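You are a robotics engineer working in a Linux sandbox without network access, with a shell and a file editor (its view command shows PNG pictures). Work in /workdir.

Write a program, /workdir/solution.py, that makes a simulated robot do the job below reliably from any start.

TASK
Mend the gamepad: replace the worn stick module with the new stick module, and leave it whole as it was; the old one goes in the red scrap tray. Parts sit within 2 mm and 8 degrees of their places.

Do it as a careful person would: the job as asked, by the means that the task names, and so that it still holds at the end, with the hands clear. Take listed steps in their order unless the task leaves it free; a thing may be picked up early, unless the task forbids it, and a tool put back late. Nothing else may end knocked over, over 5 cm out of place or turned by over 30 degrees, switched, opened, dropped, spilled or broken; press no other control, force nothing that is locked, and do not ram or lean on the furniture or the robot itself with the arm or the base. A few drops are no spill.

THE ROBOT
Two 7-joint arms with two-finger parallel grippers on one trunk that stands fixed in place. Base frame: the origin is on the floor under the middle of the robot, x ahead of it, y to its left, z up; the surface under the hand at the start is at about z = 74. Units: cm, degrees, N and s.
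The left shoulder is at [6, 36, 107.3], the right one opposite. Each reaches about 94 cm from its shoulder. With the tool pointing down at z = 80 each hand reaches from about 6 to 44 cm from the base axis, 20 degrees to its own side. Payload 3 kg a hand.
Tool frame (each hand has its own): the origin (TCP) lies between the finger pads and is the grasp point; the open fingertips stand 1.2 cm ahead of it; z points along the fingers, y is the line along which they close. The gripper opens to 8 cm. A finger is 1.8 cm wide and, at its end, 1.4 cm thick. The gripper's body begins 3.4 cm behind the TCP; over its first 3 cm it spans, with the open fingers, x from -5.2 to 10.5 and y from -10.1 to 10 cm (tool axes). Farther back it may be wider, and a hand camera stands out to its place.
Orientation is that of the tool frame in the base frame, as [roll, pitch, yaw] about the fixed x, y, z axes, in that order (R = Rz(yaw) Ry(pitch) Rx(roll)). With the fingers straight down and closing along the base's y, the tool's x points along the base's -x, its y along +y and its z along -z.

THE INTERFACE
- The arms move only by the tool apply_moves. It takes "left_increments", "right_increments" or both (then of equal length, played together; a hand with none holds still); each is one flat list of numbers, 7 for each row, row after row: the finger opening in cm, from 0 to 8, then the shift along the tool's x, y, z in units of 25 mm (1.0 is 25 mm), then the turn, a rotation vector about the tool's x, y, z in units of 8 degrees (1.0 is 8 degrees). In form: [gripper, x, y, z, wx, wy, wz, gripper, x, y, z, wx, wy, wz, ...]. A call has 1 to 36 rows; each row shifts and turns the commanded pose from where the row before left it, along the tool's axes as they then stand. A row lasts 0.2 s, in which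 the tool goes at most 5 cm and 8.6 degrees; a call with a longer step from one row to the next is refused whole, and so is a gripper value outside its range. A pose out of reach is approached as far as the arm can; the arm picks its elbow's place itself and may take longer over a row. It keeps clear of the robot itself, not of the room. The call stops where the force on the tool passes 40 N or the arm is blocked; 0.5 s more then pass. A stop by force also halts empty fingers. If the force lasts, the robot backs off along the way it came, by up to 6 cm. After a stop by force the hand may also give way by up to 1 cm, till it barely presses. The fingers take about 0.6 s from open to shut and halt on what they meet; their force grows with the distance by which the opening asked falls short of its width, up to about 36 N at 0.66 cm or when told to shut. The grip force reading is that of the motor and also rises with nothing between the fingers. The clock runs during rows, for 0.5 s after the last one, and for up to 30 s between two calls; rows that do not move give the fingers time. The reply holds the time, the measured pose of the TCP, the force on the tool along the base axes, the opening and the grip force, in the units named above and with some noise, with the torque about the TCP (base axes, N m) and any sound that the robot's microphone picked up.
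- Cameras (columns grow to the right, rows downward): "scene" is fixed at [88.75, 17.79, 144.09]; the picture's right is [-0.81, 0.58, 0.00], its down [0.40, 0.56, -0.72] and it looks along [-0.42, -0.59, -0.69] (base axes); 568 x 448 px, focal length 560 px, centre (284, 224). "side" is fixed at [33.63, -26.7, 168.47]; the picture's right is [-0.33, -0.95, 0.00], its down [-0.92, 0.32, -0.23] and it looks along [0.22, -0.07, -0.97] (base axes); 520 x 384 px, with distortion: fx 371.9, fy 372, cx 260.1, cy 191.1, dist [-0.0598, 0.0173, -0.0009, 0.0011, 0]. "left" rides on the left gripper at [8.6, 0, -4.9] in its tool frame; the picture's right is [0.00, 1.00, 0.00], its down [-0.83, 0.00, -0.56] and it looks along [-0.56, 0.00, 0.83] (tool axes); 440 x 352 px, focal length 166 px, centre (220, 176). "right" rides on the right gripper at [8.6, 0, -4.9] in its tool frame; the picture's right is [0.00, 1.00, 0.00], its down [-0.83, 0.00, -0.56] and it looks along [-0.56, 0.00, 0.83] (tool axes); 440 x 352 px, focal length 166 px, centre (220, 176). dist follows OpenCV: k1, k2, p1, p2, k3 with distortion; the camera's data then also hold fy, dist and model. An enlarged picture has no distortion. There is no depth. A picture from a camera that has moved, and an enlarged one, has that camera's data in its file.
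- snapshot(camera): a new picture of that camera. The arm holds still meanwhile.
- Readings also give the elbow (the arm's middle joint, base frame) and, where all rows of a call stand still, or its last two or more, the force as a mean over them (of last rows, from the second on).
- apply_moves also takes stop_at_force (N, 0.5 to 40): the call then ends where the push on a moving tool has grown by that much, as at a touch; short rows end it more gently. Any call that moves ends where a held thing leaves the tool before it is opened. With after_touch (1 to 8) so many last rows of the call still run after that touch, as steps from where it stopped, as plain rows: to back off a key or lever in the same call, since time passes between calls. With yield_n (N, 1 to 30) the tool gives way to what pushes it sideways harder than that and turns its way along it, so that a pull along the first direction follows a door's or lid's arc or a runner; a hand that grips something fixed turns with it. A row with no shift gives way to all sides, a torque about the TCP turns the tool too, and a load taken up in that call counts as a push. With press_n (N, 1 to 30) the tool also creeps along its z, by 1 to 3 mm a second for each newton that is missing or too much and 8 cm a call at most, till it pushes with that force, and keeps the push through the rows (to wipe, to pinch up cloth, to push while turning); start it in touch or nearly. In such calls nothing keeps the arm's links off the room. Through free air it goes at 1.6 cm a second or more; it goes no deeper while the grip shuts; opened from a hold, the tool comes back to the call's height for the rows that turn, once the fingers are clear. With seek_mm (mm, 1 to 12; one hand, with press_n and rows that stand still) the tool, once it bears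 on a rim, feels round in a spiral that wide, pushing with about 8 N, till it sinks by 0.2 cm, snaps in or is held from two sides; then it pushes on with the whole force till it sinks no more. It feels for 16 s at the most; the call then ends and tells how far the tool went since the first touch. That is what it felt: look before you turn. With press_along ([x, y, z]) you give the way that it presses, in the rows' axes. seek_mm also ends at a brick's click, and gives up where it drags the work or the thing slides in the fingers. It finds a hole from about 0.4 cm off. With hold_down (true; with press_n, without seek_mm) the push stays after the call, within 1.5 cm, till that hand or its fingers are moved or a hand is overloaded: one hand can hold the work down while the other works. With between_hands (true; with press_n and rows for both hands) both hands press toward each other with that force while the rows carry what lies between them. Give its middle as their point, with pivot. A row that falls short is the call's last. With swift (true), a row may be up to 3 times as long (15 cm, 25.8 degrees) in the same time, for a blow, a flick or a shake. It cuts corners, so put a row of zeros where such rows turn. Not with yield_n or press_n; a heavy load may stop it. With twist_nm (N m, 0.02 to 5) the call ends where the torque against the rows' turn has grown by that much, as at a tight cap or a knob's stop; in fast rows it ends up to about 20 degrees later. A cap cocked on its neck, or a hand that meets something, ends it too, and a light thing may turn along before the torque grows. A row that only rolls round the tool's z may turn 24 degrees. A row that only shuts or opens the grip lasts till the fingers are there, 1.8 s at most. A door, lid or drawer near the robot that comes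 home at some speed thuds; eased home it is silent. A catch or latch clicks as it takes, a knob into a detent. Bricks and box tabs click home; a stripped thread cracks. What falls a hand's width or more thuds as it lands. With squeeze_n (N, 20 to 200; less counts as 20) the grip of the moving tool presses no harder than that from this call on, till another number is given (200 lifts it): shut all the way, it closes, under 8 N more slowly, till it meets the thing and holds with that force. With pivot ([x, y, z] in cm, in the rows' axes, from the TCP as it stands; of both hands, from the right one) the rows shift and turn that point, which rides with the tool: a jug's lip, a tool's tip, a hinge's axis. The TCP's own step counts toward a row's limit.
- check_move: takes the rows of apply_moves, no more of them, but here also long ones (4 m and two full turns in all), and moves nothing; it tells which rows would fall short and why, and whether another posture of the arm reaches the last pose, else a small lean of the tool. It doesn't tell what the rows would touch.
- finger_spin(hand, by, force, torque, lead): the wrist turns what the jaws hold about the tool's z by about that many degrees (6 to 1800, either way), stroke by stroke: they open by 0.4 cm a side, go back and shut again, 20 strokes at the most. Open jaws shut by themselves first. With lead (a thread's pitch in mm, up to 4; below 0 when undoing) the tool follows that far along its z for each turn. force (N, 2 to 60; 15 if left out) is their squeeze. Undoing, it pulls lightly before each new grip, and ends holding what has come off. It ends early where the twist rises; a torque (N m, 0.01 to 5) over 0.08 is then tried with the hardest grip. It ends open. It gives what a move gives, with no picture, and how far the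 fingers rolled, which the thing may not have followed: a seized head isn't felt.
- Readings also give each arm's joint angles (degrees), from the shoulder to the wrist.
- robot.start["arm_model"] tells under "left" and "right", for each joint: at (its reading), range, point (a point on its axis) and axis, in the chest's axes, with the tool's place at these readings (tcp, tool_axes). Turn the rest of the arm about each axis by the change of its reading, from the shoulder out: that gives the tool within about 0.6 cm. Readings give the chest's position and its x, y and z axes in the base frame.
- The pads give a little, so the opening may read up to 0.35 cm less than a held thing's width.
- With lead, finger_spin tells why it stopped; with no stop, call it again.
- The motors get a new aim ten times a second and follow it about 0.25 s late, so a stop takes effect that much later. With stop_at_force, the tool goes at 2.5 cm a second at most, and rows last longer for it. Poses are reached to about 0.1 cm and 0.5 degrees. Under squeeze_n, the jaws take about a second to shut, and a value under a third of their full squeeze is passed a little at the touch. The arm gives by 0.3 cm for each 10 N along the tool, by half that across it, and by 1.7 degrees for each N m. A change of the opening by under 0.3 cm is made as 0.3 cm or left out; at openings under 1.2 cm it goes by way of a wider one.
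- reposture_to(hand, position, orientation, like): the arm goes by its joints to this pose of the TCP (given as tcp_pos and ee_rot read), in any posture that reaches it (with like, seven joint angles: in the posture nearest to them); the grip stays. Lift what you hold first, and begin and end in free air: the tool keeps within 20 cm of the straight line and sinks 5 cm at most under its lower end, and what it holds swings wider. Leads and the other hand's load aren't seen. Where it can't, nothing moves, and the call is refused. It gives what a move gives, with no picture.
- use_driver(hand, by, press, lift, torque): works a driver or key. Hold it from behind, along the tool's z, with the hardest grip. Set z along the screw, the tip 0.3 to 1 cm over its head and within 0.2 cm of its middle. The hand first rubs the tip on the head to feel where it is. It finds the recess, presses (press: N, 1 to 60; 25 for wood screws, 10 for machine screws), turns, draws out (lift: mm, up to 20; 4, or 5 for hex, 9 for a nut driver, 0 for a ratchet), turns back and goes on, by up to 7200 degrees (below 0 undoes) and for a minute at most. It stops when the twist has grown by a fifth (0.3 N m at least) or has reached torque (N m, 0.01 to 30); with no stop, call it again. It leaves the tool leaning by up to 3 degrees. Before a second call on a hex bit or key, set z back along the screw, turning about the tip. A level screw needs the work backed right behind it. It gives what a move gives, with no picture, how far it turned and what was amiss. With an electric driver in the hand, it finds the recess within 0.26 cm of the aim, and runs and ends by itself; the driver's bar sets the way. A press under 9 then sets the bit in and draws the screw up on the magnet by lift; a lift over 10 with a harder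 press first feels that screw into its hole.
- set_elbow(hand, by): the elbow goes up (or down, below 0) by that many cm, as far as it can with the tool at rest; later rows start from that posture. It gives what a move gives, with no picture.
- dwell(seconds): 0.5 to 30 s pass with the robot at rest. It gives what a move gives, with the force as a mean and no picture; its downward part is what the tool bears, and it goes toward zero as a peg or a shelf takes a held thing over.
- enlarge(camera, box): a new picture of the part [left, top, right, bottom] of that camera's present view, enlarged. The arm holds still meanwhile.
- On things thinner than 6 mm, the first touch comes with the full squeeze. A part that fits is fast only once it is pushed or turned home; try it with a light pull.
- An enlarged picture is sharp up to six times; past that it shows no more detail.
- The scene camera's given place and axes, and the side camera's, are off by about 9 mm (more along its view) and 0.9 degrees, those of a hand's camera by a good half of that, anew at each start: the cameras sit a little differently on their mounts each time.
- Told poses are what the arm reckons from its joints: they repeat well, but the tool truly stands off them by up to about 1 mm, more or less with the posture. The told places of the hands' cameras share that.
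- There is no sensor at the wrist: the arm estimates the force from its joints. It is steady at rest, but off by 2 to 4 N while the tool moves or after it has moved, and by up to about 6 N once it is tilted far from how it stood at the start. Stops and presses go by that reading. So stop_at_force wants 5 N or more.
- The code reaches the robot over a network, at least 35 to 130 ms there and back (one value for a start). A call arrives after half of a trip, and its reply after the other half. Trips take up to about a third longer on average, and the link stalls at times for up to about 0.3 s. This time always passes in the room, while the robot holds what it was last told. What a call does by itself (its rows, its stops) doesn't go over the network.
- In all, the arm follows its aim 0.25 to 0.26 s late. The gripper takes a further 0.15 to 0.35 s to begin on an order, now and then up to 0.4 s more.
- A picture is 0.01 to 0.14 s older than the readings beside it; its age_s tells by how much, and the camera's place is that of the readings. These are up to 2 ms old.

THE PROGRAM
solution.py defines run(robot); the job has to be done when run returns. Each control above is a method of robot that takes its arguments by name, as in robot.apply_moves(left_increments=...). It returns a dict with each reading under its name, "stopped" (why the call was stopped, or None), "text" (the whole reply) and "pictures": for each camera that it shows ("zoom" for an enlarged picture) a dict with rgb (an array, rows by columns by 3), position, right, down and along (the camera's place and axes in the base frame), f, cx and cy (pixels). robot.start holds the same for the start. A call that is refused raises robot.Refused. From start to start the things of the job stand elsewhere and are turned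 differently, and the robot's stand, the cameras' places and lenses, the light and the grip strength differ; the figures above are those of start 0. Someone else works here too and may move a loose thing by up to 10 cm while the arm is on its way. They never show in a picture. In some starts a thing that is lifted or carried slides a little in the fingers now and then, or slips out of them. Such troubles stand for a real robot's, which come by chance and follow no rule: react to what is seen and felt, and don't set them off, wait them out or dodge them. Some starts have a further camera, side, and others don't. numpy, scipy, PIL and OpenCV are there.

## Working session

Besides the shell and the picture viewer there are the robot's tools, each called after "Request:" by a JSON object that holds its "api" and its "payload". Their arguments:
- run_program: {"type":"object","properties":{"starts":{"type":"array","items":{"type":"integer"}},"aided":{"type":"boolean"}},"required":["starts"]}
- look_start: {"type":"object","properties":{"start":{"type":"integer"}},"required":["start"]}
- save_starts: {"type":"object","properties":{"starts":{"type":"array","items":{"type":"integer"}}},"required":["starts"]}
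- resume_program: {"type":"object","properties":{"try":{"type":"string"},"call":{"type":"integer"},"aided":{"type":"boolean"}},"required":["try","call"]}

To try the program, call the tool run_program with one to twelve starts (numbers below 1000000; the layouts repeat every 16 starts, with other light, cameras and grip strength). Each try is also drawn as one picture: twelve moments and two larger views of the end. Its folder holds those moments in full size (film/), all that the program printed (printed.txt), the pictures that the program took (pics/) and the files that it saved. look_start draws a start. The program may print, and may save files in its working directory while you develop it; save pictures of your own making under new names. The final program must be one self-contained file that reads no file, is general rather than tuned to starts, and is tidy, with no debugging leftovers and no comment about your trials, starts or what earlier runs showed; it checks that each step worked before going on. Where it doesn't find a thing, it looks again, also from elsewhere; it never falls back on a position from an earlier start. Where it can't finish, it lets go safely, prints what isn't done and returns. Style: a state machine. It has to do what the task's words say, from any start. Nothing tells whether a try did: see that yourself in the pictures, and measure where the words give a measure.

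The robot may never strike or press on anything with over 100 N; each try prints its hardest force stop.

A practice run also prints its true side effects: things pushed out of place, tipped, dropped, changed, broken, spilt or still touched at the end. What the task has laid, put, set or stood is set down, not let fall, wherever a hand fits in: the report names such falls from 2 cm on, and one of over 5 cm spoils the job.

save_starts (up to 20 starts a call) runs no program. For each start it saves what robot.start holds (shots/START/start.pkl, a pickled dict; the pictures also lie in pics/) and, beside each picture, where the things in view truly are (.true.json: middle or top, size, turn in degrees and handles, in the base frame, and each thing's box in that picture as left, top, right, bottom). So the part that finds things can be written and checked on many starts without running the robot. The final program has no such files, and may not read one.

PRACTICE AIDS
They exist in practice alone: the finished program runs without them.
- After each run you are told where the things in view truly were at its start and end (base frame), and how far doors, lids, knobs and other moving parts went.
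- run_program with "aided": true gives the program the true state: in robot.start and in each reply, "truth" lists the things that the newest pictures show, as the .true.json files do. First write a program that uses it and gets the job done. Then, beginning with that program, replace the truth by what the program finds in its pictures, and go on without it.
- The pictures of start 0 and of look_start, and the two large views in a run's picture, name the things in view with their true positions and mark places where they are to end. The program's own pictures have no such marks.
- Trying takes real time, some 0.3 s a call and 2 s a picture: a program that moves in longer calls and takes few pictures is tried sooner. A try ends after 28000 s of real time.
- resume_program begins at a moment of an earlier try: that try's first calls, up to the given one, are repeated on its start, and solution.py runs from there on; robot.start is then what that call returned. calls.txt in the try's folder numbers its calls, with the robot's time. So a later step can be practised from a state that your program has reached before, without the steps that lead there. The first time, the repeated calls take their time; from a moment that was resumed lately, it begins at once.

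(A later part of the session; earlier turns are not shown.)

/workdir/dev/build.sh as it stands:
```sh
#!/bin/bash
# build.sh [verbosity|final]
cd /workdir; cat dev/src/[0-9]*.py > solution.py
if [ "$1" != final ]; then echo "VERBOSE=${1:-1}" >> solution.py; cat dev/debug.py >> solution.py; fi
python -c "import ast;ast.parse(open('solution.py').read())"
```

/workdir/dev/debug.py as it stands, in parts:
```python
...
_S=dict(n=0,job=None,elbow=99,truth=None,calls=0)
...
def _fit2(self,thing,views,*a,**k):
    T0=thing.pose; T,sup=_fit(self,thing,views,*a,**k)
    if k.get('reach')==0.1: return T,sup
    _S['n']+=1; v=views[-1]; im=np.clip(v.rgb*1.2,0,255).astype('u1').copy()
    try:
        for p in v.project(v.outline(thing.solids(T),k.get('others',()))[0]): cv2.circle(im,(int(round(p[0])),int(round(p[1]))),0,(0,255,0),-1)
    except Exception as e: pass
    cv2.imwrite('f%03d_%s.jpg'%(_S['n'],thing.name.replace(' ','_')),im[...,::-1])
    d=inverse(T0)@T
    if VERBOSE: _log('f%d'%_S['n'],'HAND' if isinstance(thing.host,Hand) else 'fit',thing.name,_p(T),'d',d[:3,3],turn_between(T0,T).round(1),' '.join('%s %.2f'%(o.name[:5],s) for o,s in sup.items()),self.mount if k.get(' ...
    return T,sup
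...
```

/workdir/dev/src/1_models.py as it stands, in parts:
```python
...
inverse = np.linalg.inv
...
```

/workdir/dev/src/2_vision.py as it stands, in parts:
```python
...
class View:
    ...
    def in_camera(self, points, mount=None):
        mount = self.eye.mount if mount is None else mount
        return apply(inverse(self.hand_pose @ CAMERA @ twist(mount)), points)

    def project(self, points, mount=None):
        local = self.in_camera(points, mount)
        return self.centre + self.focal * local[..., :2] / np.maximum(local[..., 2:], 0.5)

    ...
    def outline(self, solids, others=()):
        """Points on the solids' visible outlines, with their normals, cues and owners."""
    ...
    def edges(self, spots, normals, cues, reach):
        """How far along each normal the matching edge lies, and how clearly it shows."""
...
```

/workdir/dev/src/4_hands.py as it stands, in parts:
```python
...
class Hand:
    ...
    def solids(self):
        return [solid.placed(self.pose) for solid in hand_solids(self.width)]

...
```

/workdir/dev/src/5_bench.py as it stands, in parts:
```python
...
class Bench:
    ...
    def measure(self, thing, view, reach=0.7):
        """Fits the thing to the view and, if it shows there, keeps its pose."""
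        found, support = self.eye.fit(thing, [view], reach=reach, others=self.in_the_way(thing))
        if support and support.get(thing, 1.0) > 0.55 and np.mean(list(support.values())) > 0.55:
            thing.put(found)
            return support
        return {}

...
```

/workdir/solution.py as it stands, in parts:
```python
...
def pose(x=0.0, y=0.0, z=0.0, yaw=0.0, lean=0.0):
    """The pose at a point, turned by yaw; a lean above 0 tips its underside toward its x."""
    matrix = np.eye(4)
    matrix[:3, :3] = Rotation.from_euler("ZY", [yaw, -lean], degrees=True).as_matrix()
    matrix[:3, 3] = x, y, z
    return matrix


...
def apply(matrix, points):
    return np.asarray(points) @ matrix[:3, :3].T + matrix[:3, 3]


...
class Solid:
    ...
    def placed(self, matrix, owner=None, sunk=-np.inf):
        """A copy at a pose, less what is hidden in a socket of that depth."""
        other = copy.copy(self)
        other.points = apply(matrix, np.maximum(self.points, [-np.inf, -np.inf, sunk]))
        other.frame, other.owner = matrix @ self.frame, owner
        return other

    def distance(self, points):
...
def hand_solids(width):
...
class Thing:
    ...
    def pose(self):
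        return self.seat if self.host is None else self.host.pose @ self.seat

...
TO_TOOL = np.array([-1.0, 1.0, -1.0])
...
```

```bash
cd /workdir; cat dev/src/6_job.py
```

```text
# -------------------------------------------------------------------------------------------- job

SURVEY = ((34.0, -34.0, 116.0, 0, -15), (60.0, -36.0, 114.0, 0, -25), (52.0, -10.0, 114.0, -20, -25))
LEFT_REST = pose(30.0, 30.0, 108.0, -60.0)
HOLD_FORCE = 15.0
MOST_TROUBLES = 25


def way_to_hold(pad):
    """The poses by which the left hand comes to rest its shut fingers on the pad's left handle."""
    handle = pad @ pose(-6.0, -5.6, 3.5, np.clip(-68.0 - yaw_of(pad), 25.0, 50.0))
    return [handle @ pose(0.4 - back, 0.0, up, lean=20.0) for back, up in ((12, 14), (3, 5), (0, 1), (0, 0))]


class Job(Bench):
    """The state machine. Each state returns the next one; a Trouble leads to recover."""

    def __init__(self, robot):
        super().__init__(robot)
        self.pad = make_pad()
        self.holder, self.tray = Thing("holder", HOLDER, 90), Thing("scrap tray", TRAY, 180)
        self.caps = [make_cap("right cap", STICKS[0]), make_cap("left cap", STICKS[1])]
        self.covers = [*self.caps, make_disc(), make_plate()]
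        self.modules = [make_module("old module", stick) for stick in STICKS]
        self.new, self.worn = make_module("new module", STICKS[0]), None
        for part in self.covers + self.modules:
            part.put(part.home, self.pad, part.socket)
        self.new.put(pose(z=0.6), self.holder, 0.4)
        self.things = [self.pad, self.holder, self.tray, self.new, *self.covers, *self.modules]
        self.survey_views = []
        self.pad_origin, self.part = None, None
        self.way_back = []

    def run(self):
        state, troubles = self.clear_hands, 0
        while state is not None:
            try:
                state = state()
            except Trouble as trouble:
                troubles += 1
                print(f"{state.__name__}: {trouble}")
                if state == self.give_up:
                    break
                state = self.recover if troubles < MOST_TROUBLES else self.give_up
        for item in self.undone():
            print("not done:", item)

    def undone(self):
        items = [] if self.worn and self.worn.host is self.tray else ["the worn module is not in the tray"]
        return items + [f"the {part.name} is not on the pad"
                        for part in (self.new, *self.covers) if part.host is not self.pad]

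    # Getting to know the place

    def clear_hands(self):
        x, y, _ = self.left.pose[:3, 3]
        self.left.move(pose(min(x, 45.0), y + 3.0, 110.0))
        self.left.move(LEFT_REST)
        self.left.set_opening(0.0)
        self.right.move(pose(38.0, -33.0, 107.0))
        self.right.set_opening(8.0)
        return self.survey

    def survey(self):
        self.survey_views = []
        for vantage in SURVEY:
            self.right.move(camera_at(*vantage))
            self.survey_views.append(self.wide_view())
        self.map_table()
        return self.feel_table

    def map_table(self):
        self.eye.learn_wood(self.survey_views, self.table)
        xs, ys = np.arange(20.0, 95.0, 1 / 3), np.arange(-70.0, 15.0, 1 / 3)
        for thing in (self.pad, self.holder, self.tray):
            scores, yaws = self.eye.search(thing, self.survey_views, xs, ys, self.table)
            if scores.max() < 0.15:
                raise Trouble(f"the {thing.name} does not show")
            self.propose(thing, scores, yaws, xs, ys)
        self.room = Room(self.survey_views, self.lying(), self.table)

    def feel_table(self):
        hand, probe = self.right, Thing("probe", DISC, 0)
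        probe.put(pose(self.room.edge + 18.0, self.room.wall + 26.0, self.table))
        tip = Grasp(pose(z=FINGERTIP), 0.0)
        spot = next((spot for spot in self.spots(probe, (0,), 4.0, 4.0)
                     if self.spare_room(probe, tip, spot) > 0.5), None)
        if spot is None:
            raise Trouble("there is no bare spot on the table")
        hand.set_opening(0.0)
        self.travel(hand, raised(spot, FINGERTIP + 5.0))
        felt = hand.slide(raised(spot, FINGERTIP + 0.6), 0.3, stop_at_force=GUARD)
        if not felt and not hand.touch(raised(spot, FINGERTIP - 4.0), 0.07):
            raise Trouble("the table was not felt")
        self.table = hand.pose[2, 3] - FINGERTIP
        hand.move(raised(hand.pose, 4.0))
        self.map_table()
        return self.calibrate

    def calibrate(self):
        """Finds the camera's place on its mount from views of the pad, first far and then near."""
        hand, views = self.right, []
        hand.set_opening(8.0)
        cloud = hand.cloud()
        for height, yaw in ((30.0, 0), (30.0, 70), (24.0, 140), (15.0, 110), (12.0, 70), (15.0, 10)):
            above = [pose(*self.pad.pose[:2, 3], self.table + height + lift, yaw) @ pose(ahead)
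                     for lift in (0.0, 5.0, 10.0) for ahead in (4.0, 0.0, 8.0, -4.0)]
            vantage = next((at for at in above if hand.reaches(at, 1.0)
                            and self.clearance(cloud, [at])[0] > 3.0), None)
            if vantage is None:
                continue
            self.travel(hand, vantage)
            views.append(self.close_view(self.pad.solids(), 2.5 if len(views) < 2 else 1.2))
            self.pad.put(self.eye.fit(self.pad, views, reach=1.2, calibrate=True)[0])
        if len(views) < 4 or not all(self.eye.fit(self.pad, [view], (0, 0, 0, 0, 0, 0.01), reach=0.1)[1]
                                     .get(self.covers[-1], 0.0) > 0.8 for view in views):
            self.eye.mount = np.zeros(6)
            raise Trouble("the views of the pad do not agree")
        self.pad_origin = self.pad.pose
        self.map_table()
        self.pad.put(self.pad_origin)
        return self.choose

    # Deciding

    def choose(self):
        self.look_over()
        pad = self.pad
        if self.worn is None or self.worn.host is pad:
            self.part = next((part for part in self.covers if part.host is pad), self.worn)
            if self.part is None:
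                return self.tell_worn
            return self.take_off if self.workable(pad.pose, 0.0) else self.move_pad
        if self.worn.host is not self.tray:
            self.part = self.worn
            return self.take_up
        self.part = next((part for part in (self.new, *self.covers[::-1]) if part.host is not pad), None)
        if self.part is not None:
            return self.take_up if self.workable(pad.pose, 0.0, held=False) else self.move_pad
        if apart(pad.pose, self.pad_origin) > 2.0 or abs(turn_between(pad.pose, self.pad_origin)[2]) > 10.0:
            return self.return_pad
        return self.inspect

    def workable(self, place, spare, held=True):
        """Whether the right hand gets at every part, and the left one at the handle, in this place."""
        if held:
            way = way_to_hold(place)
            gaps = self.clearance(underside(hand_solids(0.0)), way, [self.pad]) - [1.0, 0.4]
            if not (-128.0 < yaw_of(place) < -82.0 and place[0, 3] > 40.0 + spare
                    and self.left.reaches(way[-1], 2.0 + spare) and gaps.min() > spare / 2):
                return False
        return all(self.spare_room(self.pad, part.grasps[0], place @ part.home) > spare / 2
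                   for part in self.covers)

    # Moving the pad

    def move_pad(self):
        yaw = np.clip(yaw_of(self.pad.pose), -120.0, -92.0)
        for spare, gap in ((2.0, 3.5), (1.0, 1.5)):
            for place in self.spots(self.pad, {yaw, -92.0, -106.0, -120.0}, 1.5, gap):
                if self.workable(place, spare):
                    self.carry_pad(place)
                    return self.choose
        raise Trouble("there is no place where both hands get at the pad")

    def return_pad(self):
        self.carry_pad(self.pad_origin)
        return self.choose

    def carry_pad(self, place):
        grasp = self.best_grasp(self.pad, [self.pad.pose, place])
        self.approach(self.pad, grasp)
        self.grip(self.pad, grasp)
        self.take(self.pad)
        self.right.move(raised(self.right.pose, 0.8), 0.3)
        self.set_down(place)
        self.look(self.pad)

    # Taking apart

    def tell_worn(self):
        """The worn module is the one that is not green like the new one."""
        view, _ = self.approach(self.pad, self.pad.grasps[0])
        green, rim = view.votes()["green"], cylinder("green", 0.9, 1.4, 1.4).points[:32]
        rim[:, :2] *= 0.88 / np.abs(rim[:, :2]).max(1, keepdims=True)
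        shares = [ndimage.map_coordinates(green, view.project(apply(part.pose, rim)).T[::-1], order=1).mean()
                  for part in self.modules]
        if np.ptp(shares) < 0.5:
            raise Trouble("the two modules look alike")
        self.worn = self.modules[int(np.argmin(shares))]
        self.worn.name, self.worn.shape = "worn module", module("brown")
        self.new.home = self.worn.home
        return self.choose

    def hold_pad(self):
        hand = self.left
        far, near, over, hold = way_to_hold(self.pad.pose)
        self.way_back = [near, far, LEFT_REST]
        hand.move(far)
        hand.move(near, 2.0)
        hand.move(over, 0.4, stop_at_force=GUARD)
        if not hand.touch(raised(hold, -0.9)):
            raise Trouble("the left hand found no handle")
        hand.press(HOLD_FORCE, 6, hold_down=True)

    def release_pad(self):
        if self.way_back:
            self.left.move(raised(self.left.pose, 1.5), 0.4)
        while self.way_back:
            self.left.move(self.way_back.pop(0))

    def take_off(self):
        hand, part = self.right, self.part
        grasp = part.grasps[0]
        hand.set_opening(grasp.opening)
        self.travel(hand, raised(self.pad.pose @ self.caps[0].home @ grasp.at, HOVER + 1.0))
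        self.look(self.pad)
        self.hold_pad()
        self.approach(part, grasp)
        self.grip(part, grasp)
        gripped, self.link.sounds = hand.pose, ""
        hand.slide(raised(gripped, part.entry + 1.0), 0.15)
        if "pop" not in self.link.sounds:
            hand.touch(gripped)
            raise Trouble(f"the {part.name} did not come off")
        part.put(inverse(gripped) @ part.pose, hand)
        self.release_pad()
        return self.scrap if part is self.worn else self.park

    def park(self):
        """Sets the load down on a free spot from which it can be taken for fitting."""
        load = self.right.load
        self.check_load()
        yaws = [wrapped(yaw_of(self.pad.pose) + turn) for turn in (0, -45, -90, 45)]
        for margin, gap in ((3.5, 3.5), (1.5, 2.6)):
            for spot in self.spots(load, yaws, margin, gap):
                if all(self.spare_room(load, grasp, spot) > 0.3 and self.right.reaches(spot @ grasp.at, 3.0)
                       for grasp in (self.grasp, load.grasps[0])):
                    self.set_down(spot)
                    self.look(load)
                    return self.choose
        raise Trouble(f"there is no free spot for the {load.name}")

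    def scrap(self):
        hand, worn = self.right, self.worn

        def inside(turn):
            return pose(*self.tray.pose[:2, 3], self.table + 0.4, yaw_of(worn.pose) + turn)

        turn = max(ANY_TURN, key=lambda turn: min(
            self.clearance(hand.cloud(), [raised(inside(turn) @ inverse(worn.seat), 2.0)])[0], 2.5)
            - abs(turn) / 360 + 9 * hand.reaches(inside(turn) @ inverse(worn.seat)))
        self.travel(hand, raised(inside(turn) @ inverse(worn.seat), 3.0))
        self.look(self.tray)
        self.check_load()
        self.set_down(inside(0))
        worn.put(inverse(self.tray.pose) @ worn.pose, self.tray)
        return self.choose

    # Putting together

    def take_up(self):
        hand, part = self.right, self.part
        grasp = self.best_grasp(part, [part.pose])
        self.approach(part, grasp)
        self.grip(part, grasp)
        self.take(part)
        hand.move(raised(hand.pose, 1.2), 0.3)
        if part is self.worn:
            return self.scrap
        return self.fit if grasp is part.grasps[0] else self.park

    def fit(self):
        hand, pad, part = self.right, self.pad, self.part

        def seated(rise):
            return raised(pad.pose @ part.home @ inverse(part.seat), rise)

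        above = part.entry + 0.8
        if part.shape is PLATE:
            peeks = [seated(above) @ pose(*offset) for offset in ((8.0, 0.0), (0.0, 7.0), (0.0, -7.0))]
            self.travel(hand, max(peeks, key=lambda peek: min(self.clearance(hand.cloud(), [peek])[0], 1.5)))
        else:
            self.travel(hand, seated(above))
        self.look(pad)
        self.travel(hand, seated(above))
        self.check_load()
        hand.move(seated(part.entry + 0.4), 0.5)
        hand.settle(seated(part.entry + 0.4))
        self.link.sounds = ""
        hand.touch(seated(-0.05))
        if hand.pose[2, 3] > seated(0.35)[2, 3]:
            hand.press(8.0, 3, seek_mm=3.0)
        if hand.pose[2, 3] > seated(0.35)[2, 3]:
            raise Trouble(f"the {part.name} did not find its seat")
        for force in (18.0, 30.0):
            if "snap" not in self.link.sounds:
                hand.press(force, 8)
        if "snap" not in self.link.sounds:
            raise Trouble(f"the {part.name} did not snap in")
        part.put(part.home, pad, part.socket)
        self.let_go()
        self.look(pad)
        return self.choose

    # Ending

    def inspect(self):
        return None

    def recover(self):
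        return None

    def give_up(self):
        return None


def run(robot):
    Job(robot).run()
```

```bash
cd /workdir; ls runs/027_start0 | head -40; cat runs/027_start0/printed.txt | cut -c1-260
```

```text
calls.txt
f001_gamepad.jpg
f002_gamepad.jpg
f003_gamepad.jpg
f004_gamepad.jpg
f005_gamepad.jpg
f006_gamepad.jpg
f007_gamepad.jpg
f008_gamepad.jpg
f009_gamepad.jpg
film
film.png
pics
printed.txt
solution.py
> survey  #4 t8 elb 99
> feel_table  #10 t13 elb 99
   #15 r [44.99, -39.47, 75.22] [-179.7, -0.1, 179.9] F [0.1, -0.6, 1.6] w 0.0 {} stopped in row 9 (right hand): the force on the tool changed by as much as was asked; the commanded pose now lies on the row's line, as far along as the tool got
> calibrate  #16 t30 elb 21
   f1 fit gamepad (50.60 -27.12 74.02 y-103.3 t0.0) d [ 0.13 -0.04  0.  ] [ 0.   0.  -1.3] right 1.00 facep 1.00 gamep 0.91 direc 0.94 left  1.00 [ 0.01 -0.06  0.41 -0.15 -0.16 -0.12]
   f2 fit gamepad (50.45 -27.12 74.02 y-103.3 t0.0) d [ 0.04 -0.15  0.  ] [ 0.  0. -0.] right 0.98 facep 1.00 gamep 0.90 direc 0.97 left  1.00 [ 0.08 -0.11  0.4   0.04 -0.27 -0.2 ]
   f3 fit gamepad (50.46 -27.12 74.02 y-103.3 t0.0) d [-0.01  0.02  0.  ] [0. 0. 0.] right 0.99 facep 1.00 gamep 0.88 direc 0.96 left  1.00 [ 0.06  0.07  0.46  0.34 -0.23 -0.22]
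   f4 fit gamepad (50.47 -27.11 74.02 y-103.4 t0.0) d [-0.01  0.    0.  ] [ 0.   0.  -0.1] right 0.98 facep 0.99 gamep 0.90 direc 0.97 left  1.00 [-0.02  0.08  0.45  0.34 -0.13 -0.08]
   f5 fit gamepad (50.48 -27.10 74.02 y-103.3 t0.0) d [-0.01  0.01  0.  ] [0.  0.  0.1] right 1.00 facep 0.99 gamep 0.93 direc 0.98 left  1.00 [-0.06  0.05  0.42  0.24 -0.05 -0.08]
   f6 fit gamepad (50.48 -27.10 74.02 y-103.4 t0.0) d [-0.01  0.    0.  ] [ 0.   0.  -0.1] right 0.99 facep 1.00 gamep 0.93 direc 0.98 left  1.00 [-0.07  0.06  0.41  0.24 -0.07 -0.05]
> choose  #34 t55 elb 21
> take_off right cap #37 t65 elb 21
   f7 fit gamepad (50.47 -27.08 74.02 y-103.3 t0.0) d [-0.01 -0.01  0.  ] [0.  0.  0.1] right 1.00 facep 1.00 gamep 0.55 direc 1.00 left  0.98 
   #45 l [46.69, -20.27, 77.55] [-179.9, 20.2, 111.6] F [0.9, -1.6, 1.4] w 0.0 {} stopped in row 13 (left hand): the force on the tool changed by as much as was asked; the commanded pose now lies on the row's line, as far along as the tool got
   #46 l [46.7, -20.27, 77.54] [-179.9, 20.3, 111.6] F [-2.2, 4.2, 14.3] w 0.0 {'press_n': 15.0} 
   f8 fit gamepad (50.45 -27.10 74.02 y-103.4 t0.0) d [ 0.02 -0.02  0.  ] [ 0.   0.  -0.1] right 0.90 facep 0.95 gamep 0.53 direc 1.00 left  0.98 
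   f9 fit gamepad (50.45 -27.10 74.02 y-103.4 t0.0) d [-0.21 -0.03  0.  ] [ 0.   0.  -1.4] right 0.90 facep 0.95 gamep 0.52 direc 1.00 left  0.98 
take_off: the gamepad is not where it was
> recover right cap #48 t86 elb 21
not done: the worn module is not in the tray
not done: the new module is not on the pad
```

View /workdir/runs/027_start0/f008_gamepad.jpg

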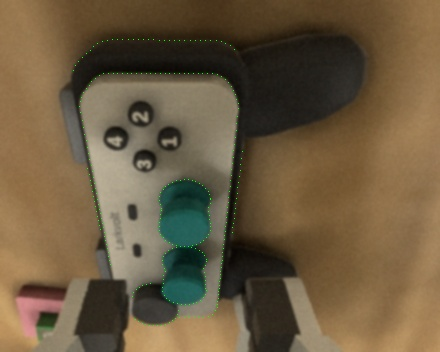

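```bash
cd /workdir; python - <<'E'
import re
s=open('dev/debug.py').read()
old=s[s.index("    _S['n']+=1; v=views[-1]"):s.index("    d=inverse(T0)@T")]
new='''    _S['n']+=1; v=views[-1]; im=cv2.resize(np.clip(v.rgb*1.25,0,255).astype('u1'),None,fx=2,fy=2,interpolation=cv2.INTER_CUBIC)
    try:
        P,N,C,O=v.outline(thing.solids(T),k.get('others',())); sp=v.project(P); sc=v.focal/v.in_camera(P)[:,2]
        sh,cl=v.edges(sp,N,C,max(2.5,0.09*sc.mean()))
        for p,a,b in zip(sp,np.abs(sh/sc),cl): cv2.circle(im,(int(round(2*p[0]+.5)),int(round(2*p[1]+.5))),1,(255,0,0) if b<=0.4 else (255,255,0) if a>0.07 else (0,255,0),-1)
    except Exception as e: pass
    cv2.imwrite('f%03d_%s.jpg'%(_S['n'],thing.name.replace(' ','_')),im[...,::-1])
'''
open('dev/debug.py','w').write(s.replace(old,new))
s=open('dev/src/5_bench.py').read()
s=s.replace("if support and support.get(thing, 1.0) > 0.55 and np.mean(list(support.values())) > 0.55:","if support and np.mean(list(support.values())) > 0.6:")
open('dev/src/5_bench.py','w').write(s)
E
dev/build.sh 1
```

```text
(no output)
```

Request:
{"api": "run_program", "payload": {"starts": [0], "aided": true}}

```text
start 0: the program ran to its end; ended at 153 s after 84 calls; force stops 1, the hardest at 40 N; side effects: gp shell is still touched; picture: runs/028_start0/film.png
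truly, at the start (base frame, cm): gamepad shell middle [48.5, -26.6, 75.9], turned -104.0 degrees; stick module middle [60.9, -18.2, 76.0], turned -112.0 degrees; faceplate middle [50.5, -27.1, 76.8], turned -104.0 degrees; thumb cap middle [50.0, -25.0, 78.1], turned -104.0 degrees; thumb cap middle [49.1, -28.7, 78.1], turned -104.0 degrees; direction disc middle [52.2, -22.6, 77.7], turned -104.0 degrees; red scrap tray top [65.8, -31.8, 74.4], turned 56.0 degrees; blue plug middle [52.4, -2.4, 74.6], turned -90.0 degrees; blue plug middle [52.4, 2.4, 74.6], turned -90.0 degrees; blue lead middle [41.2, 0.0, 74.3]; orange plug middle [52.4, 8.6, 74.5], turned -90.0 degrees; orange lead middle [41.2, 11.0, 74.3]; pink parts holder middle [60.9, -18.2, 74.5], turned -112.0 degrees; orange plug middle [52.4, 13.4, 74.5], turned -90.0 degrees; green plug middle [52.7, 19.6, 74.6], turned -90.0 degrees; green lead middle [41.2, 22.0, 74.3]
truly, at the end (base frame, cm): gamepad shell middle [48.5, -26.6, 75.9], turned -104.0 degrees; stick module middle [60.9, -18.2, 76.0], turned -112.0 degrees; stick module middle [49.1, -28.7, 76.8], turned -104.0 degrees; faceplate middle [50.5, -27.1, 76.8], turned -104.0 degrees; thumb cap middle [50.0, -25.0, 78.1], turned -104.0 degrees; thumb cap middle [49.5, -39.4, 74.9], turned -103.0 degrees; direction disc middle [52.2, -22.6, 77.7], turned -104.0 degrees; red scrap tray top [65.8, -31.8, 74.4], turned 56.0 degrees; pink parts holder middle [60.9, -18.2, 74.5], turned -112.0 degrees; blue plug middle [52.4, -2.4, 74.6], turned -90.0 degrees; red scrap tray middle [65.8, -31.8, 75.0], turned -124.0 degrees; blue lead middle [41.2, 0.0, 74.3]; blue plug middle [52.4, 2.4, 74.6], turned -90.0 degrees; orange plug middle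 [52.4, 8.6, 74.5], turned -90.0 degrees; orange lead middle [41.2, 11.0, 74.3]; gamepad leaflet middle [84.6, -31.9, 87.3], turned -94.0 degrees
4  0.03  0.4   0.18 -0.1  -0.02]
> choose  #34 t56 elb 21
> take_off right cap #37 t66 elb 21
   f7 fit gamepad (50.45 -27.12 74.03 y-103.4 t0.0) d [ 0.02 -0.02  0.  ] [0. 0. 0.] right 1.00 direc 1.00 facep 1.00 gamep 0.58 left  1.00 
   #45 l [46.5, -20.39, 77.55] [179.9, 20.1, 111.9] F [-0.7, -0.4, 0.0] w 0.0 {} stopped in row 13 (left hand): the force on the tool changed by as much as was asked; the commanded pose now lies on the row's line, as far along as the tool got
   #46 l [46.5, -20.38, 77.53] [179.9, 20.2, 112.4] F [-4.8, 5.2, 16.6] w 0.0 {'press_n': 15.0} 
   f8 fit gamepad (50.44 -27.12 74.03 y-103.4 t0.0) d [ 0.01 -0.01  0.  ] [ 0.  0. -0.] right 0.90 direc 1.00 facep 0.97 gamep 0.51 left  0.98 
   #57 r [49.02, -28.77, 81.0] [180.0, 0.2, -103.5] F [-0.6, -0.8, -1.3] w 1.75 {} heard: pop
> park right cap #62 t112 elb 21
   f9 HAND right cap (49.06 -28.75 79.16 y-103.4 t0.1) d [0.03 0.01 0.04] [ 0.1  0.1 -0. ] right 1.00 
   #66 r [49.53, -39.58, 75.86] [179.5, 0.4, -103.5] F [0.5, 1.3, 0.3] w 1.75 {} stopped in row 7 (right hand): the force on the tool changed by as much as was asked; the commanded pose now lies on the row's line, as far along as the tool got
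   f10 fit right cap (49.52 -39.49 74.03 y-104.1 t0.0) d [-0.03  0.    0.  ] [ 0.   0.  -0.6] right 1.00 
> choose right cap #69 t123 elb 16
> take_off left cap #73 t130 elb 16
   f11 fit gamepad (50.46 -27.13 74.03 y-103.4 t0.0) d [-0.    0.02  0.  ] [0.  0.  0.1] gamep 0.56 left  0.98 direc 1.00 facep 1.00 
   #81 l [46.54, -20.45, 77.52] [179.9, 20.1, 112.0] F [-0.4, 0.1, 1.1] w 0.0 {} stopped in row 13 (left hand): the force on the tool changed by as much as was asked; the commanded pose now lies on the row's line, as far along as the tool got
   #82 l [46.54, -20.45, 77.51] [179.9, 20.2, 112.0] F [-3.9, 4.0, 13.9] w 0.0 {'press_n': 15.0} 
   #84 r [50.09, -25.25, 83.48] [179.5, 0.1, -103.1] F [-2.3, -0.8, -0.9] w 3.5 {} stopped in row 1 (right hand): the force on the tool passed its limit at 40 N (the readings are from after the stop) (hand on the other arm); the commanded pose is now the measured one
take_off: the right hand was stopped: stopped in row 1 (right hand): the force on the tool passed its limit at 40 N (the readings are from after the stop) (hand on the other arm); the commanded pose is now the measured one
> recover left cap #84 t153 elb 16
not done: the worn module is not in the tray
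not done: the new module is not on the pad
not done: the right cap is not on the pad
```

View /workdir/runs/028_start0/film.png

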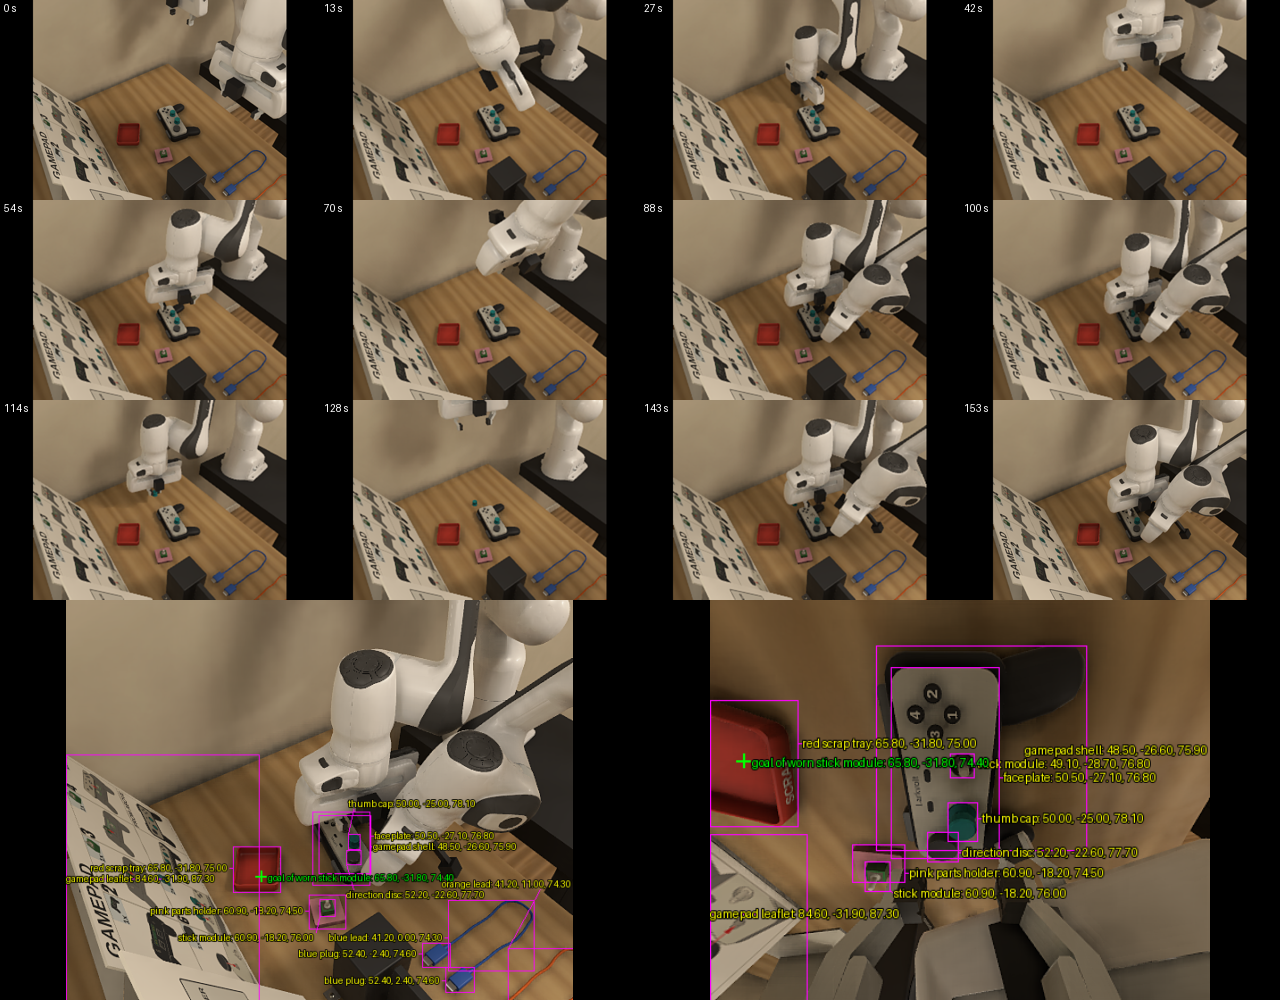

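```bash
cd /workdir; ls runs/028_start0/film; tail -16 runs/028_start0/calls.txt | cut -c1-250
```

```text
00_0s.png
01_13s.png
02_27s.png
03_42s.png
04_54s.png
05_70s.png
06_88s.png
07_100s.png
08_114s.png
09_128s.png
10_143s.png
11_153s.png
69 123.1 s enlarge
70 125.7 s apply_moves
71 128.2 s apply_moves
72 130.3 s apply_moves
73 130.4 s snapshot
74 134.0 s apply_moves
75 135.8 s apply_moves
76 137.9 s apply_moves
77 137.9 s enlarge
78 141.3 s apply_moves
79 143.2 s apply_moves
80 146.4 s apply_moves
81 149.5 s apply_moves
82 151.2 s apply_moves
83 152.2 s apply_moves
84 153.1 s apply_moves
```

View /workdir/runs/028_start0/f011_gamepad.jpg

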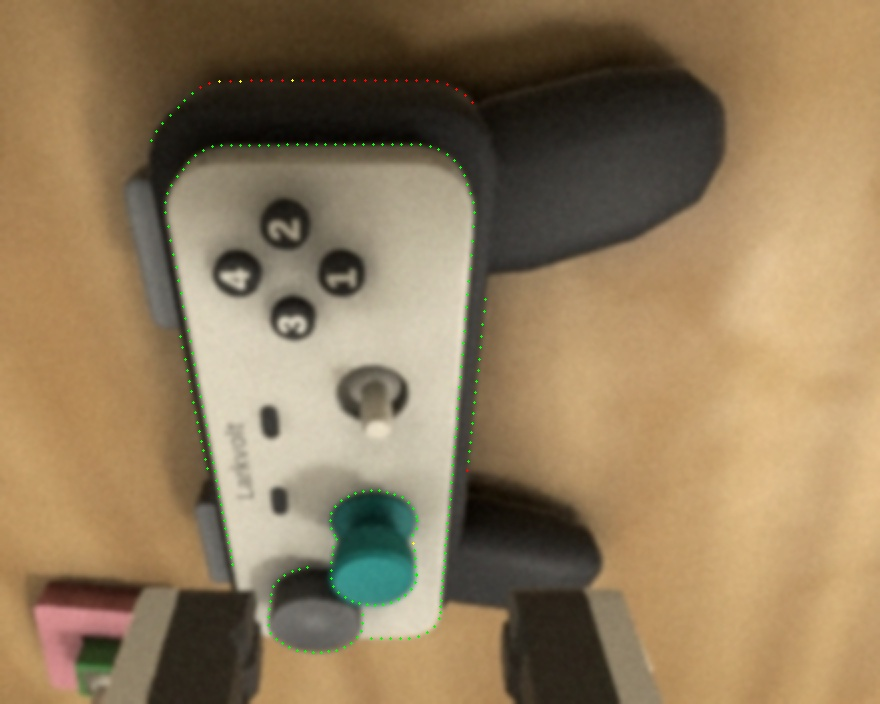

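```bash
cd /workdir; python -c "
import cv2
im=cv2.imread('runs/028_start0/film/11_153s.png'); print(im.shape)
cv2.imwrite('dev/v.png',cv2.resize(im,None,fx=2,fy=2,interpolation=cv2.INTER_CUBIC))"; ls dev; grep -n "check_move" -l dev/*.py runs/*/solution.py | head -20
```

```text
(400, 640, 3)
base.py
build.sh
cols.py
debug.py
fit0.py
fit1.py
lay.py
mont.py
off.py
src
t1.py
t2.py
t3.py
t4.py
top.py
v.png
runs/005_start0/solution.py
runs/023_start0/solution.py
runs/024_start0/solution.py
```

View /workdir/dev/v.png

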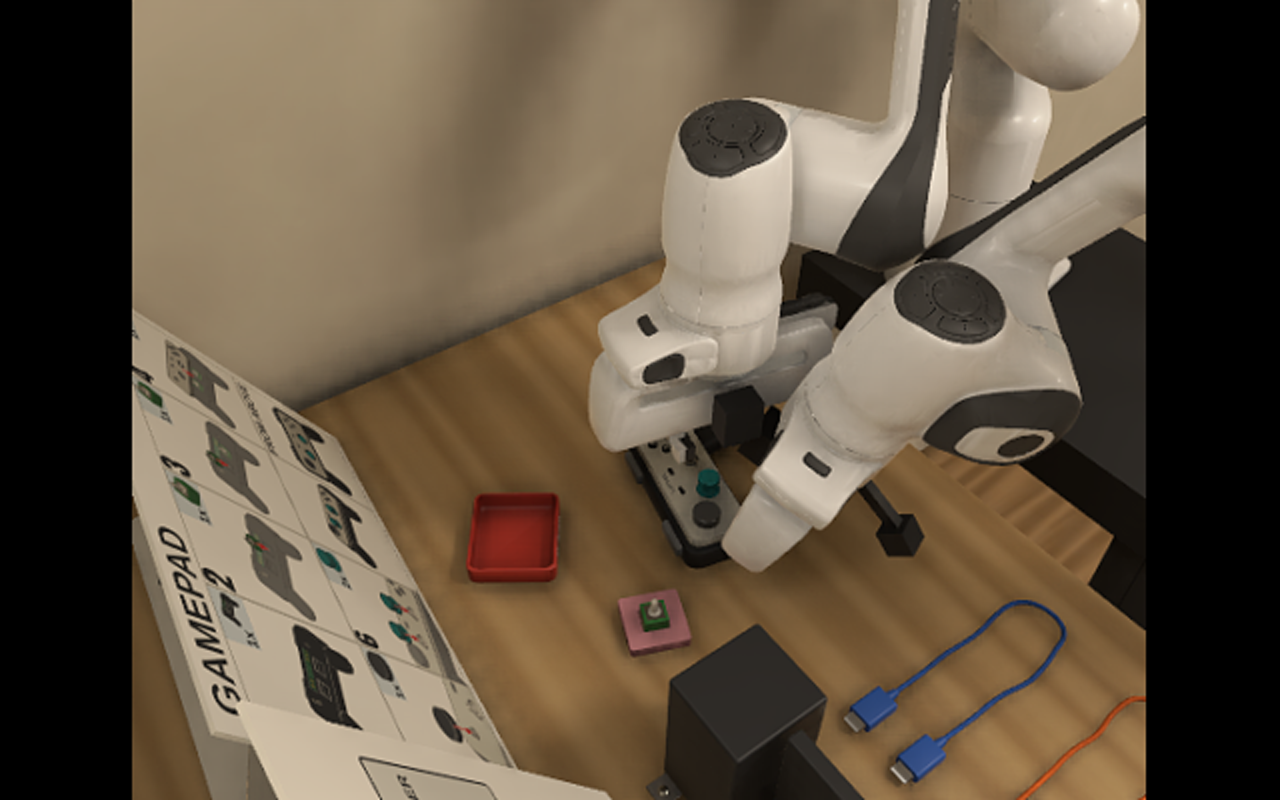

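```bash
cd /workdir; cat dev/off.py; cat > dev/t5.py <<'E'
import glob
src=''.join(open(f).read() for f in sorted(glob.glob('dev/src/[0-9]*.py'))); exec(src)
np.set_printoptions(precision=2,suppress=True,linewidth=200)
def surf(solid,step=0.5):
    xs,ys=(np.linspace(-h,h,int(2*h/step)+2) for h in solid.half); zs=np.linspace(solid.low,solid.high,int((solid.high-solid.low)/step)+2)
    G=np.stack(np.meshgrid(xs,ys,zs,indexing='ij'),-1); m=np.zeros(G.shape[:3],bool); m[[0,-1]]=1; m[:,[0,-1]]=1; m[:,:,[0,-1]]=1
    return apply(solid.frame,G[m])
def H(p,r):
    T=pose(*p); T[:3,:3]=Rotation.from_euler('xyz',r,degrees=True).as_matrix()*TO_TOOL; return T
L=H([46.54,-20.45,77.51],[179.9,20.2,112.0]); R=H([50.09,-25.25,83.48],[179.5,0.1,-103.1])
ls=hand_solids(0); rs=hand_solids(3.5)
D=np.array([[b.placed(R).distance(apply(L,surf(a))).min() for b in rs] for a in ls]); print(D[:5,:5])
E
python dev/t5.py; sed -n 1,80p runs/024_start0/solution.py | tail -50
```

```text
import glob,pickle,time,sys
src=''.join(open(f).read() for f in sorted(glob.glob('/workdir/dev/src/[0-9]*.py')))
exec(compile(src,'src','exec'))
np.set_printoptions(precision=2,suppress=True,linewidth=200)
def hp(p):
    T=np.eye(4); T[:3,:3]=Rotation.from_euler('xyz',p['rot'],degrees=True).as_matrix()@np.diag([-1,1,-1.]); T[:3,3]=p['tcp']; return T
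def mkview(eye,p):
    T=hp(p); return View(eye,p,T,[s.placed(T,sunk=-9) for s in finger_solids(p.get('width',8))+hand_solids(8)[:1]])
def things():
    pad=Thing('pad',SHELL); Thing('plate',PLATE).put(pose(z=2.2),pad); Thing('disc',DISC,0).put(pose(*POST,3.2),pad)
    for a in STICKS: Thing('cap',CAP,0).put(pose(*a,3.2),pad)
    holder=Thing('holder',HOLDER,90); Thing('new',module('green'),90).put(pose(z=.6),holder,.4)
    return pad,holder,Thing('tray',TRAY,180)
[[ 0.    1.87  7.73  6.03  6.94]
 [ 0.    0.89  4.83  7.31  8.31]
 [ 5.45  6.82 12.33 11.1  11.88]
 [ 0.    0.18  6.41  1.03  0.13]
 [ 0.    1.93  8.17  2.49  2.15]]
    def go(s,p=None,R=None,grip=None,step=3.0,turn=7.0,still=0,**k):
        p=s.p if p is None else np.array(p,float); R=s.R if R is None else R
        if grip is not None: s.grip=grip
        r=s.send(s.rows(p,R,s.grip,step,turn)+[[s.grip,0,0,0,0,0,0]]*still,**k)
        if r['stopped'] or 'press_n' in k: s.sync()
        else: s.p,s.R=p,R
        return r
def show(r,side='right',tag=''):
    print(tag, r['clock'], r[side+'_tcp_pos'], r[side+'_ee_rot'], 'F',r[side+'_force'], 'w',r[side+'_width'], r[side+'_finger_force'], r['stopped'], list(r.get('pictures',{})))
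def tr(r,names=('gamepad shell','faceplate','thumb cap','direction disc','module')):
    for t in r.get('truth',[]):
        if any(n in t['name'] for n in names): print('     T',t['name'],t.get('centre'),t.get('yaw'),t.get('tilt'),t.get('foot_top_z'))
def first(r): 
    L=r['text'].split('\n'); return [l for l in L if not l.startswith(('left','right_','chest','clock','right j'))]
def zoom(robot,A,P,half,side='right'):
    p=np.array(A.last[side+'_tcp_pos']); R=Rof(A.last[side+'_ee_rot'])
    c=R.T@(np.array(P)-p)-np.array([8.6,0,-4.9])
    x=c[1]; y=c@np.array([-.827,0,-.562]); z=c@np.array([-.562,0,.827])
    u=220+166.3*x/z; v=176+166.3*y/z; h=half*166.3/z
    return robot.enlarge(camera=side,box=[max(0,u-h*1.25),max(0,v-h),min(440,u+h*1.25),min(352,v+h)])
def S(r,tag=''):
    show(r,tag=tag); f=first(r)
    if f: print('      >>',f)
def heard(r): return [l for l in r['text'].split('\n') if l.startswith('heard')]
def Q(r,tag=''):
    print(tag, r['right_tcp_pos'], r['right_ee_rot'], 'F',r['right_force'], 'w',r['right_width'], 'STOP' if r['stopped'] else '', heard(r))
def exact(A,p,R=None,n=3):
    R=A.R if R is None else R
    p=np.array(p,float); A.go(p,R,step=1.0,still=1)
    for i in range(n):
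        e=p-A.pos; Rm=Rof(A.last['right_ee_rot'])
        if np.linalg.norm(e)<0.02 and np.linalg.norm(Rot.from_matrix(R@Rm.T).as_rotvec())<0.003: break
        A.go(A.p+e,R@Rm.T@A.R,still=1)
    return A.last
def tolerance(robot,A,zseat,zup,offs,name):
    Z=np.array([0,0,1.])
    c=A.pos.copy(); c[2]=0; R0=A.R.copy()
    for dx,dy in offs:
        q=c+R0@[dx,dy,0]
        print('--- offset',dx,dy)
        Q(exact(A,q+Z*zup,R0),'above')
        r=A.go(A.p+Z*(zseat-0.4-zup),step=0.15,stop_at_force=8); Q(r,'touch')
        r=A.go(still=6,press_n=18); Q(r,'press')
        tr(robot.snapshot(camera='side'),('shell',name))
        low=r['right_tcp_pos'][2]
        r=A.go(A.p+Z*(zup-low),step=0.2); Q(r,'lift')
        tr(robot.snapshot(camera='side'),('shell',name))
        if low<zseat+0.15: c=A.pos.copy(); c[2]=0
def ramp(robot,A,ztouch,name):
    Z=np.array([0,0,1.])
```

```bash
cd /workdir; sed -n '/^def run/,$p' runs/024_start0/solution.py; cat runs/024_start0/printed.txt | cut -c1-250 | head -90
```

```text
def run(robot):
    A=Arm(robot,'right'); L=Arm(robot,'left')
    def RZ(a): return Rot.from_euler('z',a,degrees=True).as_matrix()
    L.go([45,0,108])
    A.go([42,-44,112],down(60))
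    def margin(P,R,dirn):
        rows=A.rows(P+dirn*8+[0,0,8],R,4,step=30,turn=40)
        n=len(rows); rows.append([4,*(R.T@[0,0,-8]/2.5),0,0,0]); n+=1
        rows+=[[4,*(R.T@(-dirn)*.5/2.5),0,0,0]]*30
        r=robot.check_move(right_increments=[float(v) for row in rows for v in row])
        if 'every row' in r['text']: return '>7'
        k=int(re.search(r'row (\d+)',r['text']).group(1))
        return ('%.1f'%((k-n-1)*.5-8) if k>n else 'pre')+('' if 'other arm' in r['text'] else '?')
    for O in ([45,-28,82.],[36,-22,82.],[54,-32,82.]):
      O=np.array(O)
      for psi in (-90,-115,-140):
        for al,lean in ((0,20),(25,20),(50,20)):
            r=L.go(O+RZ(psi)@[-6.1,-5.9,3.3],down(psi+al,lean),still=1)
            err=np.linalg.norm(L.pos-L.p)
            out=[]
            for nm,p,a in (('plate',[0,0,3.6],0),('mod',[-1.9,-.9,3.5],0),('d0',[-4.8,.6,4.5],0),('d25',[-4.8,.6,4.5],25),('d50',[-4.8,.6,4.5],50)):
                out.append(nm+' '+margin(O+RZ(psi)@p,down(psi+180+a),RZ(psi+a)@[1,0,0]))
            print(O[:2],psi,al,lean,'err %.1f'%err,r['stopped'] or '',' '.join(out))
            if err>.5 or r['stopped']: L.sync()
[ 45. -28.] -90 0 20 err 0.1  plate 4.5 mod 2.0 d0 0.0 d25 0.5 d50 0.5
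[ 45. -28.] -90 25 20 err 0.1  plate >7 mod 3.5 d0 3.5 d25 2.0 d50 2.0
[ 45. -28.] -90 50 20 err 0.1  plate 6.5 mod 4.5 d0 2.5 d25 2.0 d50 3.0
[ 45. -28.] -115 0 20 err 0.0  plate 4.5 mod 2.0 d0 0.0 d25 0.0 d50 0.0
[ 45. -28.] -115 25 20 err 0.1  plate >7 mod 3.5 d0 3.5 d25 2.0 d50 1.5
[ 45. -28.] -115 50 20 err 0.1  plate >7 mod >7 d0 >7 d25 4.0 d50 3.0
[ 45. -28.] -140 0 20 err 0.1  plate 4.5 mod 1.5 d0 0.5 d25 0.5 d50 0.0
[ 45. -28.] -140 25 20 err 0.0  plate >7 mod 3.5 d0 3.5 d25 2.0 d50 1.5
[ 45. -28.] -140 50 20 err 0.1  plate >7 mod >7 d0 >7 d25 3.5 d50 2.5
[ 36. -22.] -90 0 20 err 0.1  plate 5.0 mod 2.0 d0 0.5 d25 0.0 d50 0.5
[ 36. -22.] -90 25 20 err 0.1  plate 5.5 mod 3.5 d0 4.0 d25 2.0 d50 2.0
[ 36. -22.] -90 50 20 err 0.1  plate 3.5 mod 1.5 d0 3.0 d25 4.0 d50 3.0
[ 36. -22.] -115 0 20 err 0.1  plate -4.5 mod 1.5 d0 0.0 d25 -0.5 d50 0.0
[ 36. -22.] -115 25 20 err 0.0  plate -5.5 mod 3.5 d0 3.5 d25 1.5 d50 1.5
[ 36. -22.] -115 50 20 err 0.1  plate -7.0 mod 5.0 d0 5.5 d25 4.0 d50 3.0
[ 36. -22.] -140 0 20 err 0.1  plate pre? mod pre d0 0.0 d25 0.0 d50 0.0
[ 36. -22.] -140 25 20 err 0.1  plate pre? mod pre d0 3.5 d25 1.5 d50 1.5
[ 36. -22.] -140 50 20 err 0.1  plate pre? mod pre d0 >7 d25 3.5 d50 2.0
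[ 54. -32.] -90 0 20 err 0.2  plate 4.5 mod 1.5 d0 0.5 d25 0.5 d50 0.5
[ 54. -32.] -90 25 20 err 0.2  plate 6.5 mod 3.0 d0 1.5 d25 2.0 d50 2.0
[ 54. -32.] -90 50 20 err 0.2  plate 4.0 mod 2.0 d0 -0.5 d25 -0.5 d50 -1.0
[ 54. -32.] -115 0 20 err 0.2  plate 4.5 mod 1.5 d0 0.0 d25 0.0 d50 0.0
[ 54. -32.] -115 25 20 err 0.2  plate 6.5 mod 3.0 d0 3.5 d25 1.5 d50 1.5
[ 54. -32.] -115 50 20 err 0.3  plate >7 mod 6.0 d0 4.0 d25 4.0 d50 3.0
[ 54. -32.] -140 0 20 err 0.2  plate 4.0 mod 1.5 d0 0.0 d25 0.0 d50 0.0
[ 54. -32.] -140 25 20 err 0.2  plate >7 mod 3.0 d0 3.0 d25 2.0 d50 1.5
[ 54. -32.] -140 50 20 err 0.3  plate >7 mod 6.0 d0 >7 d25 4.0 d50 3.0
```

```bash
cd /workdir; for r in runs/00[6-9]* runs/01[0-8]*; do echo "== $r"; sed -n '/^def run/,$p' $r/solution.py | grep -n "L\.go\|L=" | cut -c1-200 | head -5; done; cat start0/pics/000_right.json | head -c 600
```

```text
== runs/006_start0
2:    A=Arm(robot,'right'); L=Arm(robot,'left'); A.grip=0; L.grip=0
7:    L.go(L.p+Z*6-U*6)
20:    L.go(L.p+Z*10-U*10)
== runs/007_start0
2:    A=Arm(robot,'right'); L=Arm(robot,'left'); A.grip=0; L.grip=0
6:    L.go(L.p+Z*3-U*1)
7:    L.go(L.p+Z*17-U*22)
== runs/008_start0
== runs/009_start0
== runs/010_start0
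== runs/011_start0
== runs/012_start0
== runs/013_start0
== runs/014_start0
== runs/015_start0
== runs/016_start0
2:    A=Arm(robot,'right'); L=Arm(robot,'left'); A.grip=0; L.grip=0
3:    L.go(L.p+[0,1,3]); L.go(L.p+[0,8,8])
== runs/017_start0
2:    A=Arm(robot,'right'); L=Arm(robot,'left')
3:    L.go([35,25,105])
== runs/018_start0
2:    A=Arm(robot,'right'); L=Arm(robot,'left')
{"position": [28.17, -42.3, 110.79], "right": [-0.0016, 1.0, 0.0004], "down": [0.8272, 0.0011, 0.562], "along": [0.562, 0.0013, -0.8272], "f": 166.3, "cx": 220.0, "cy": 176.0, "age_s": 0.029}
```

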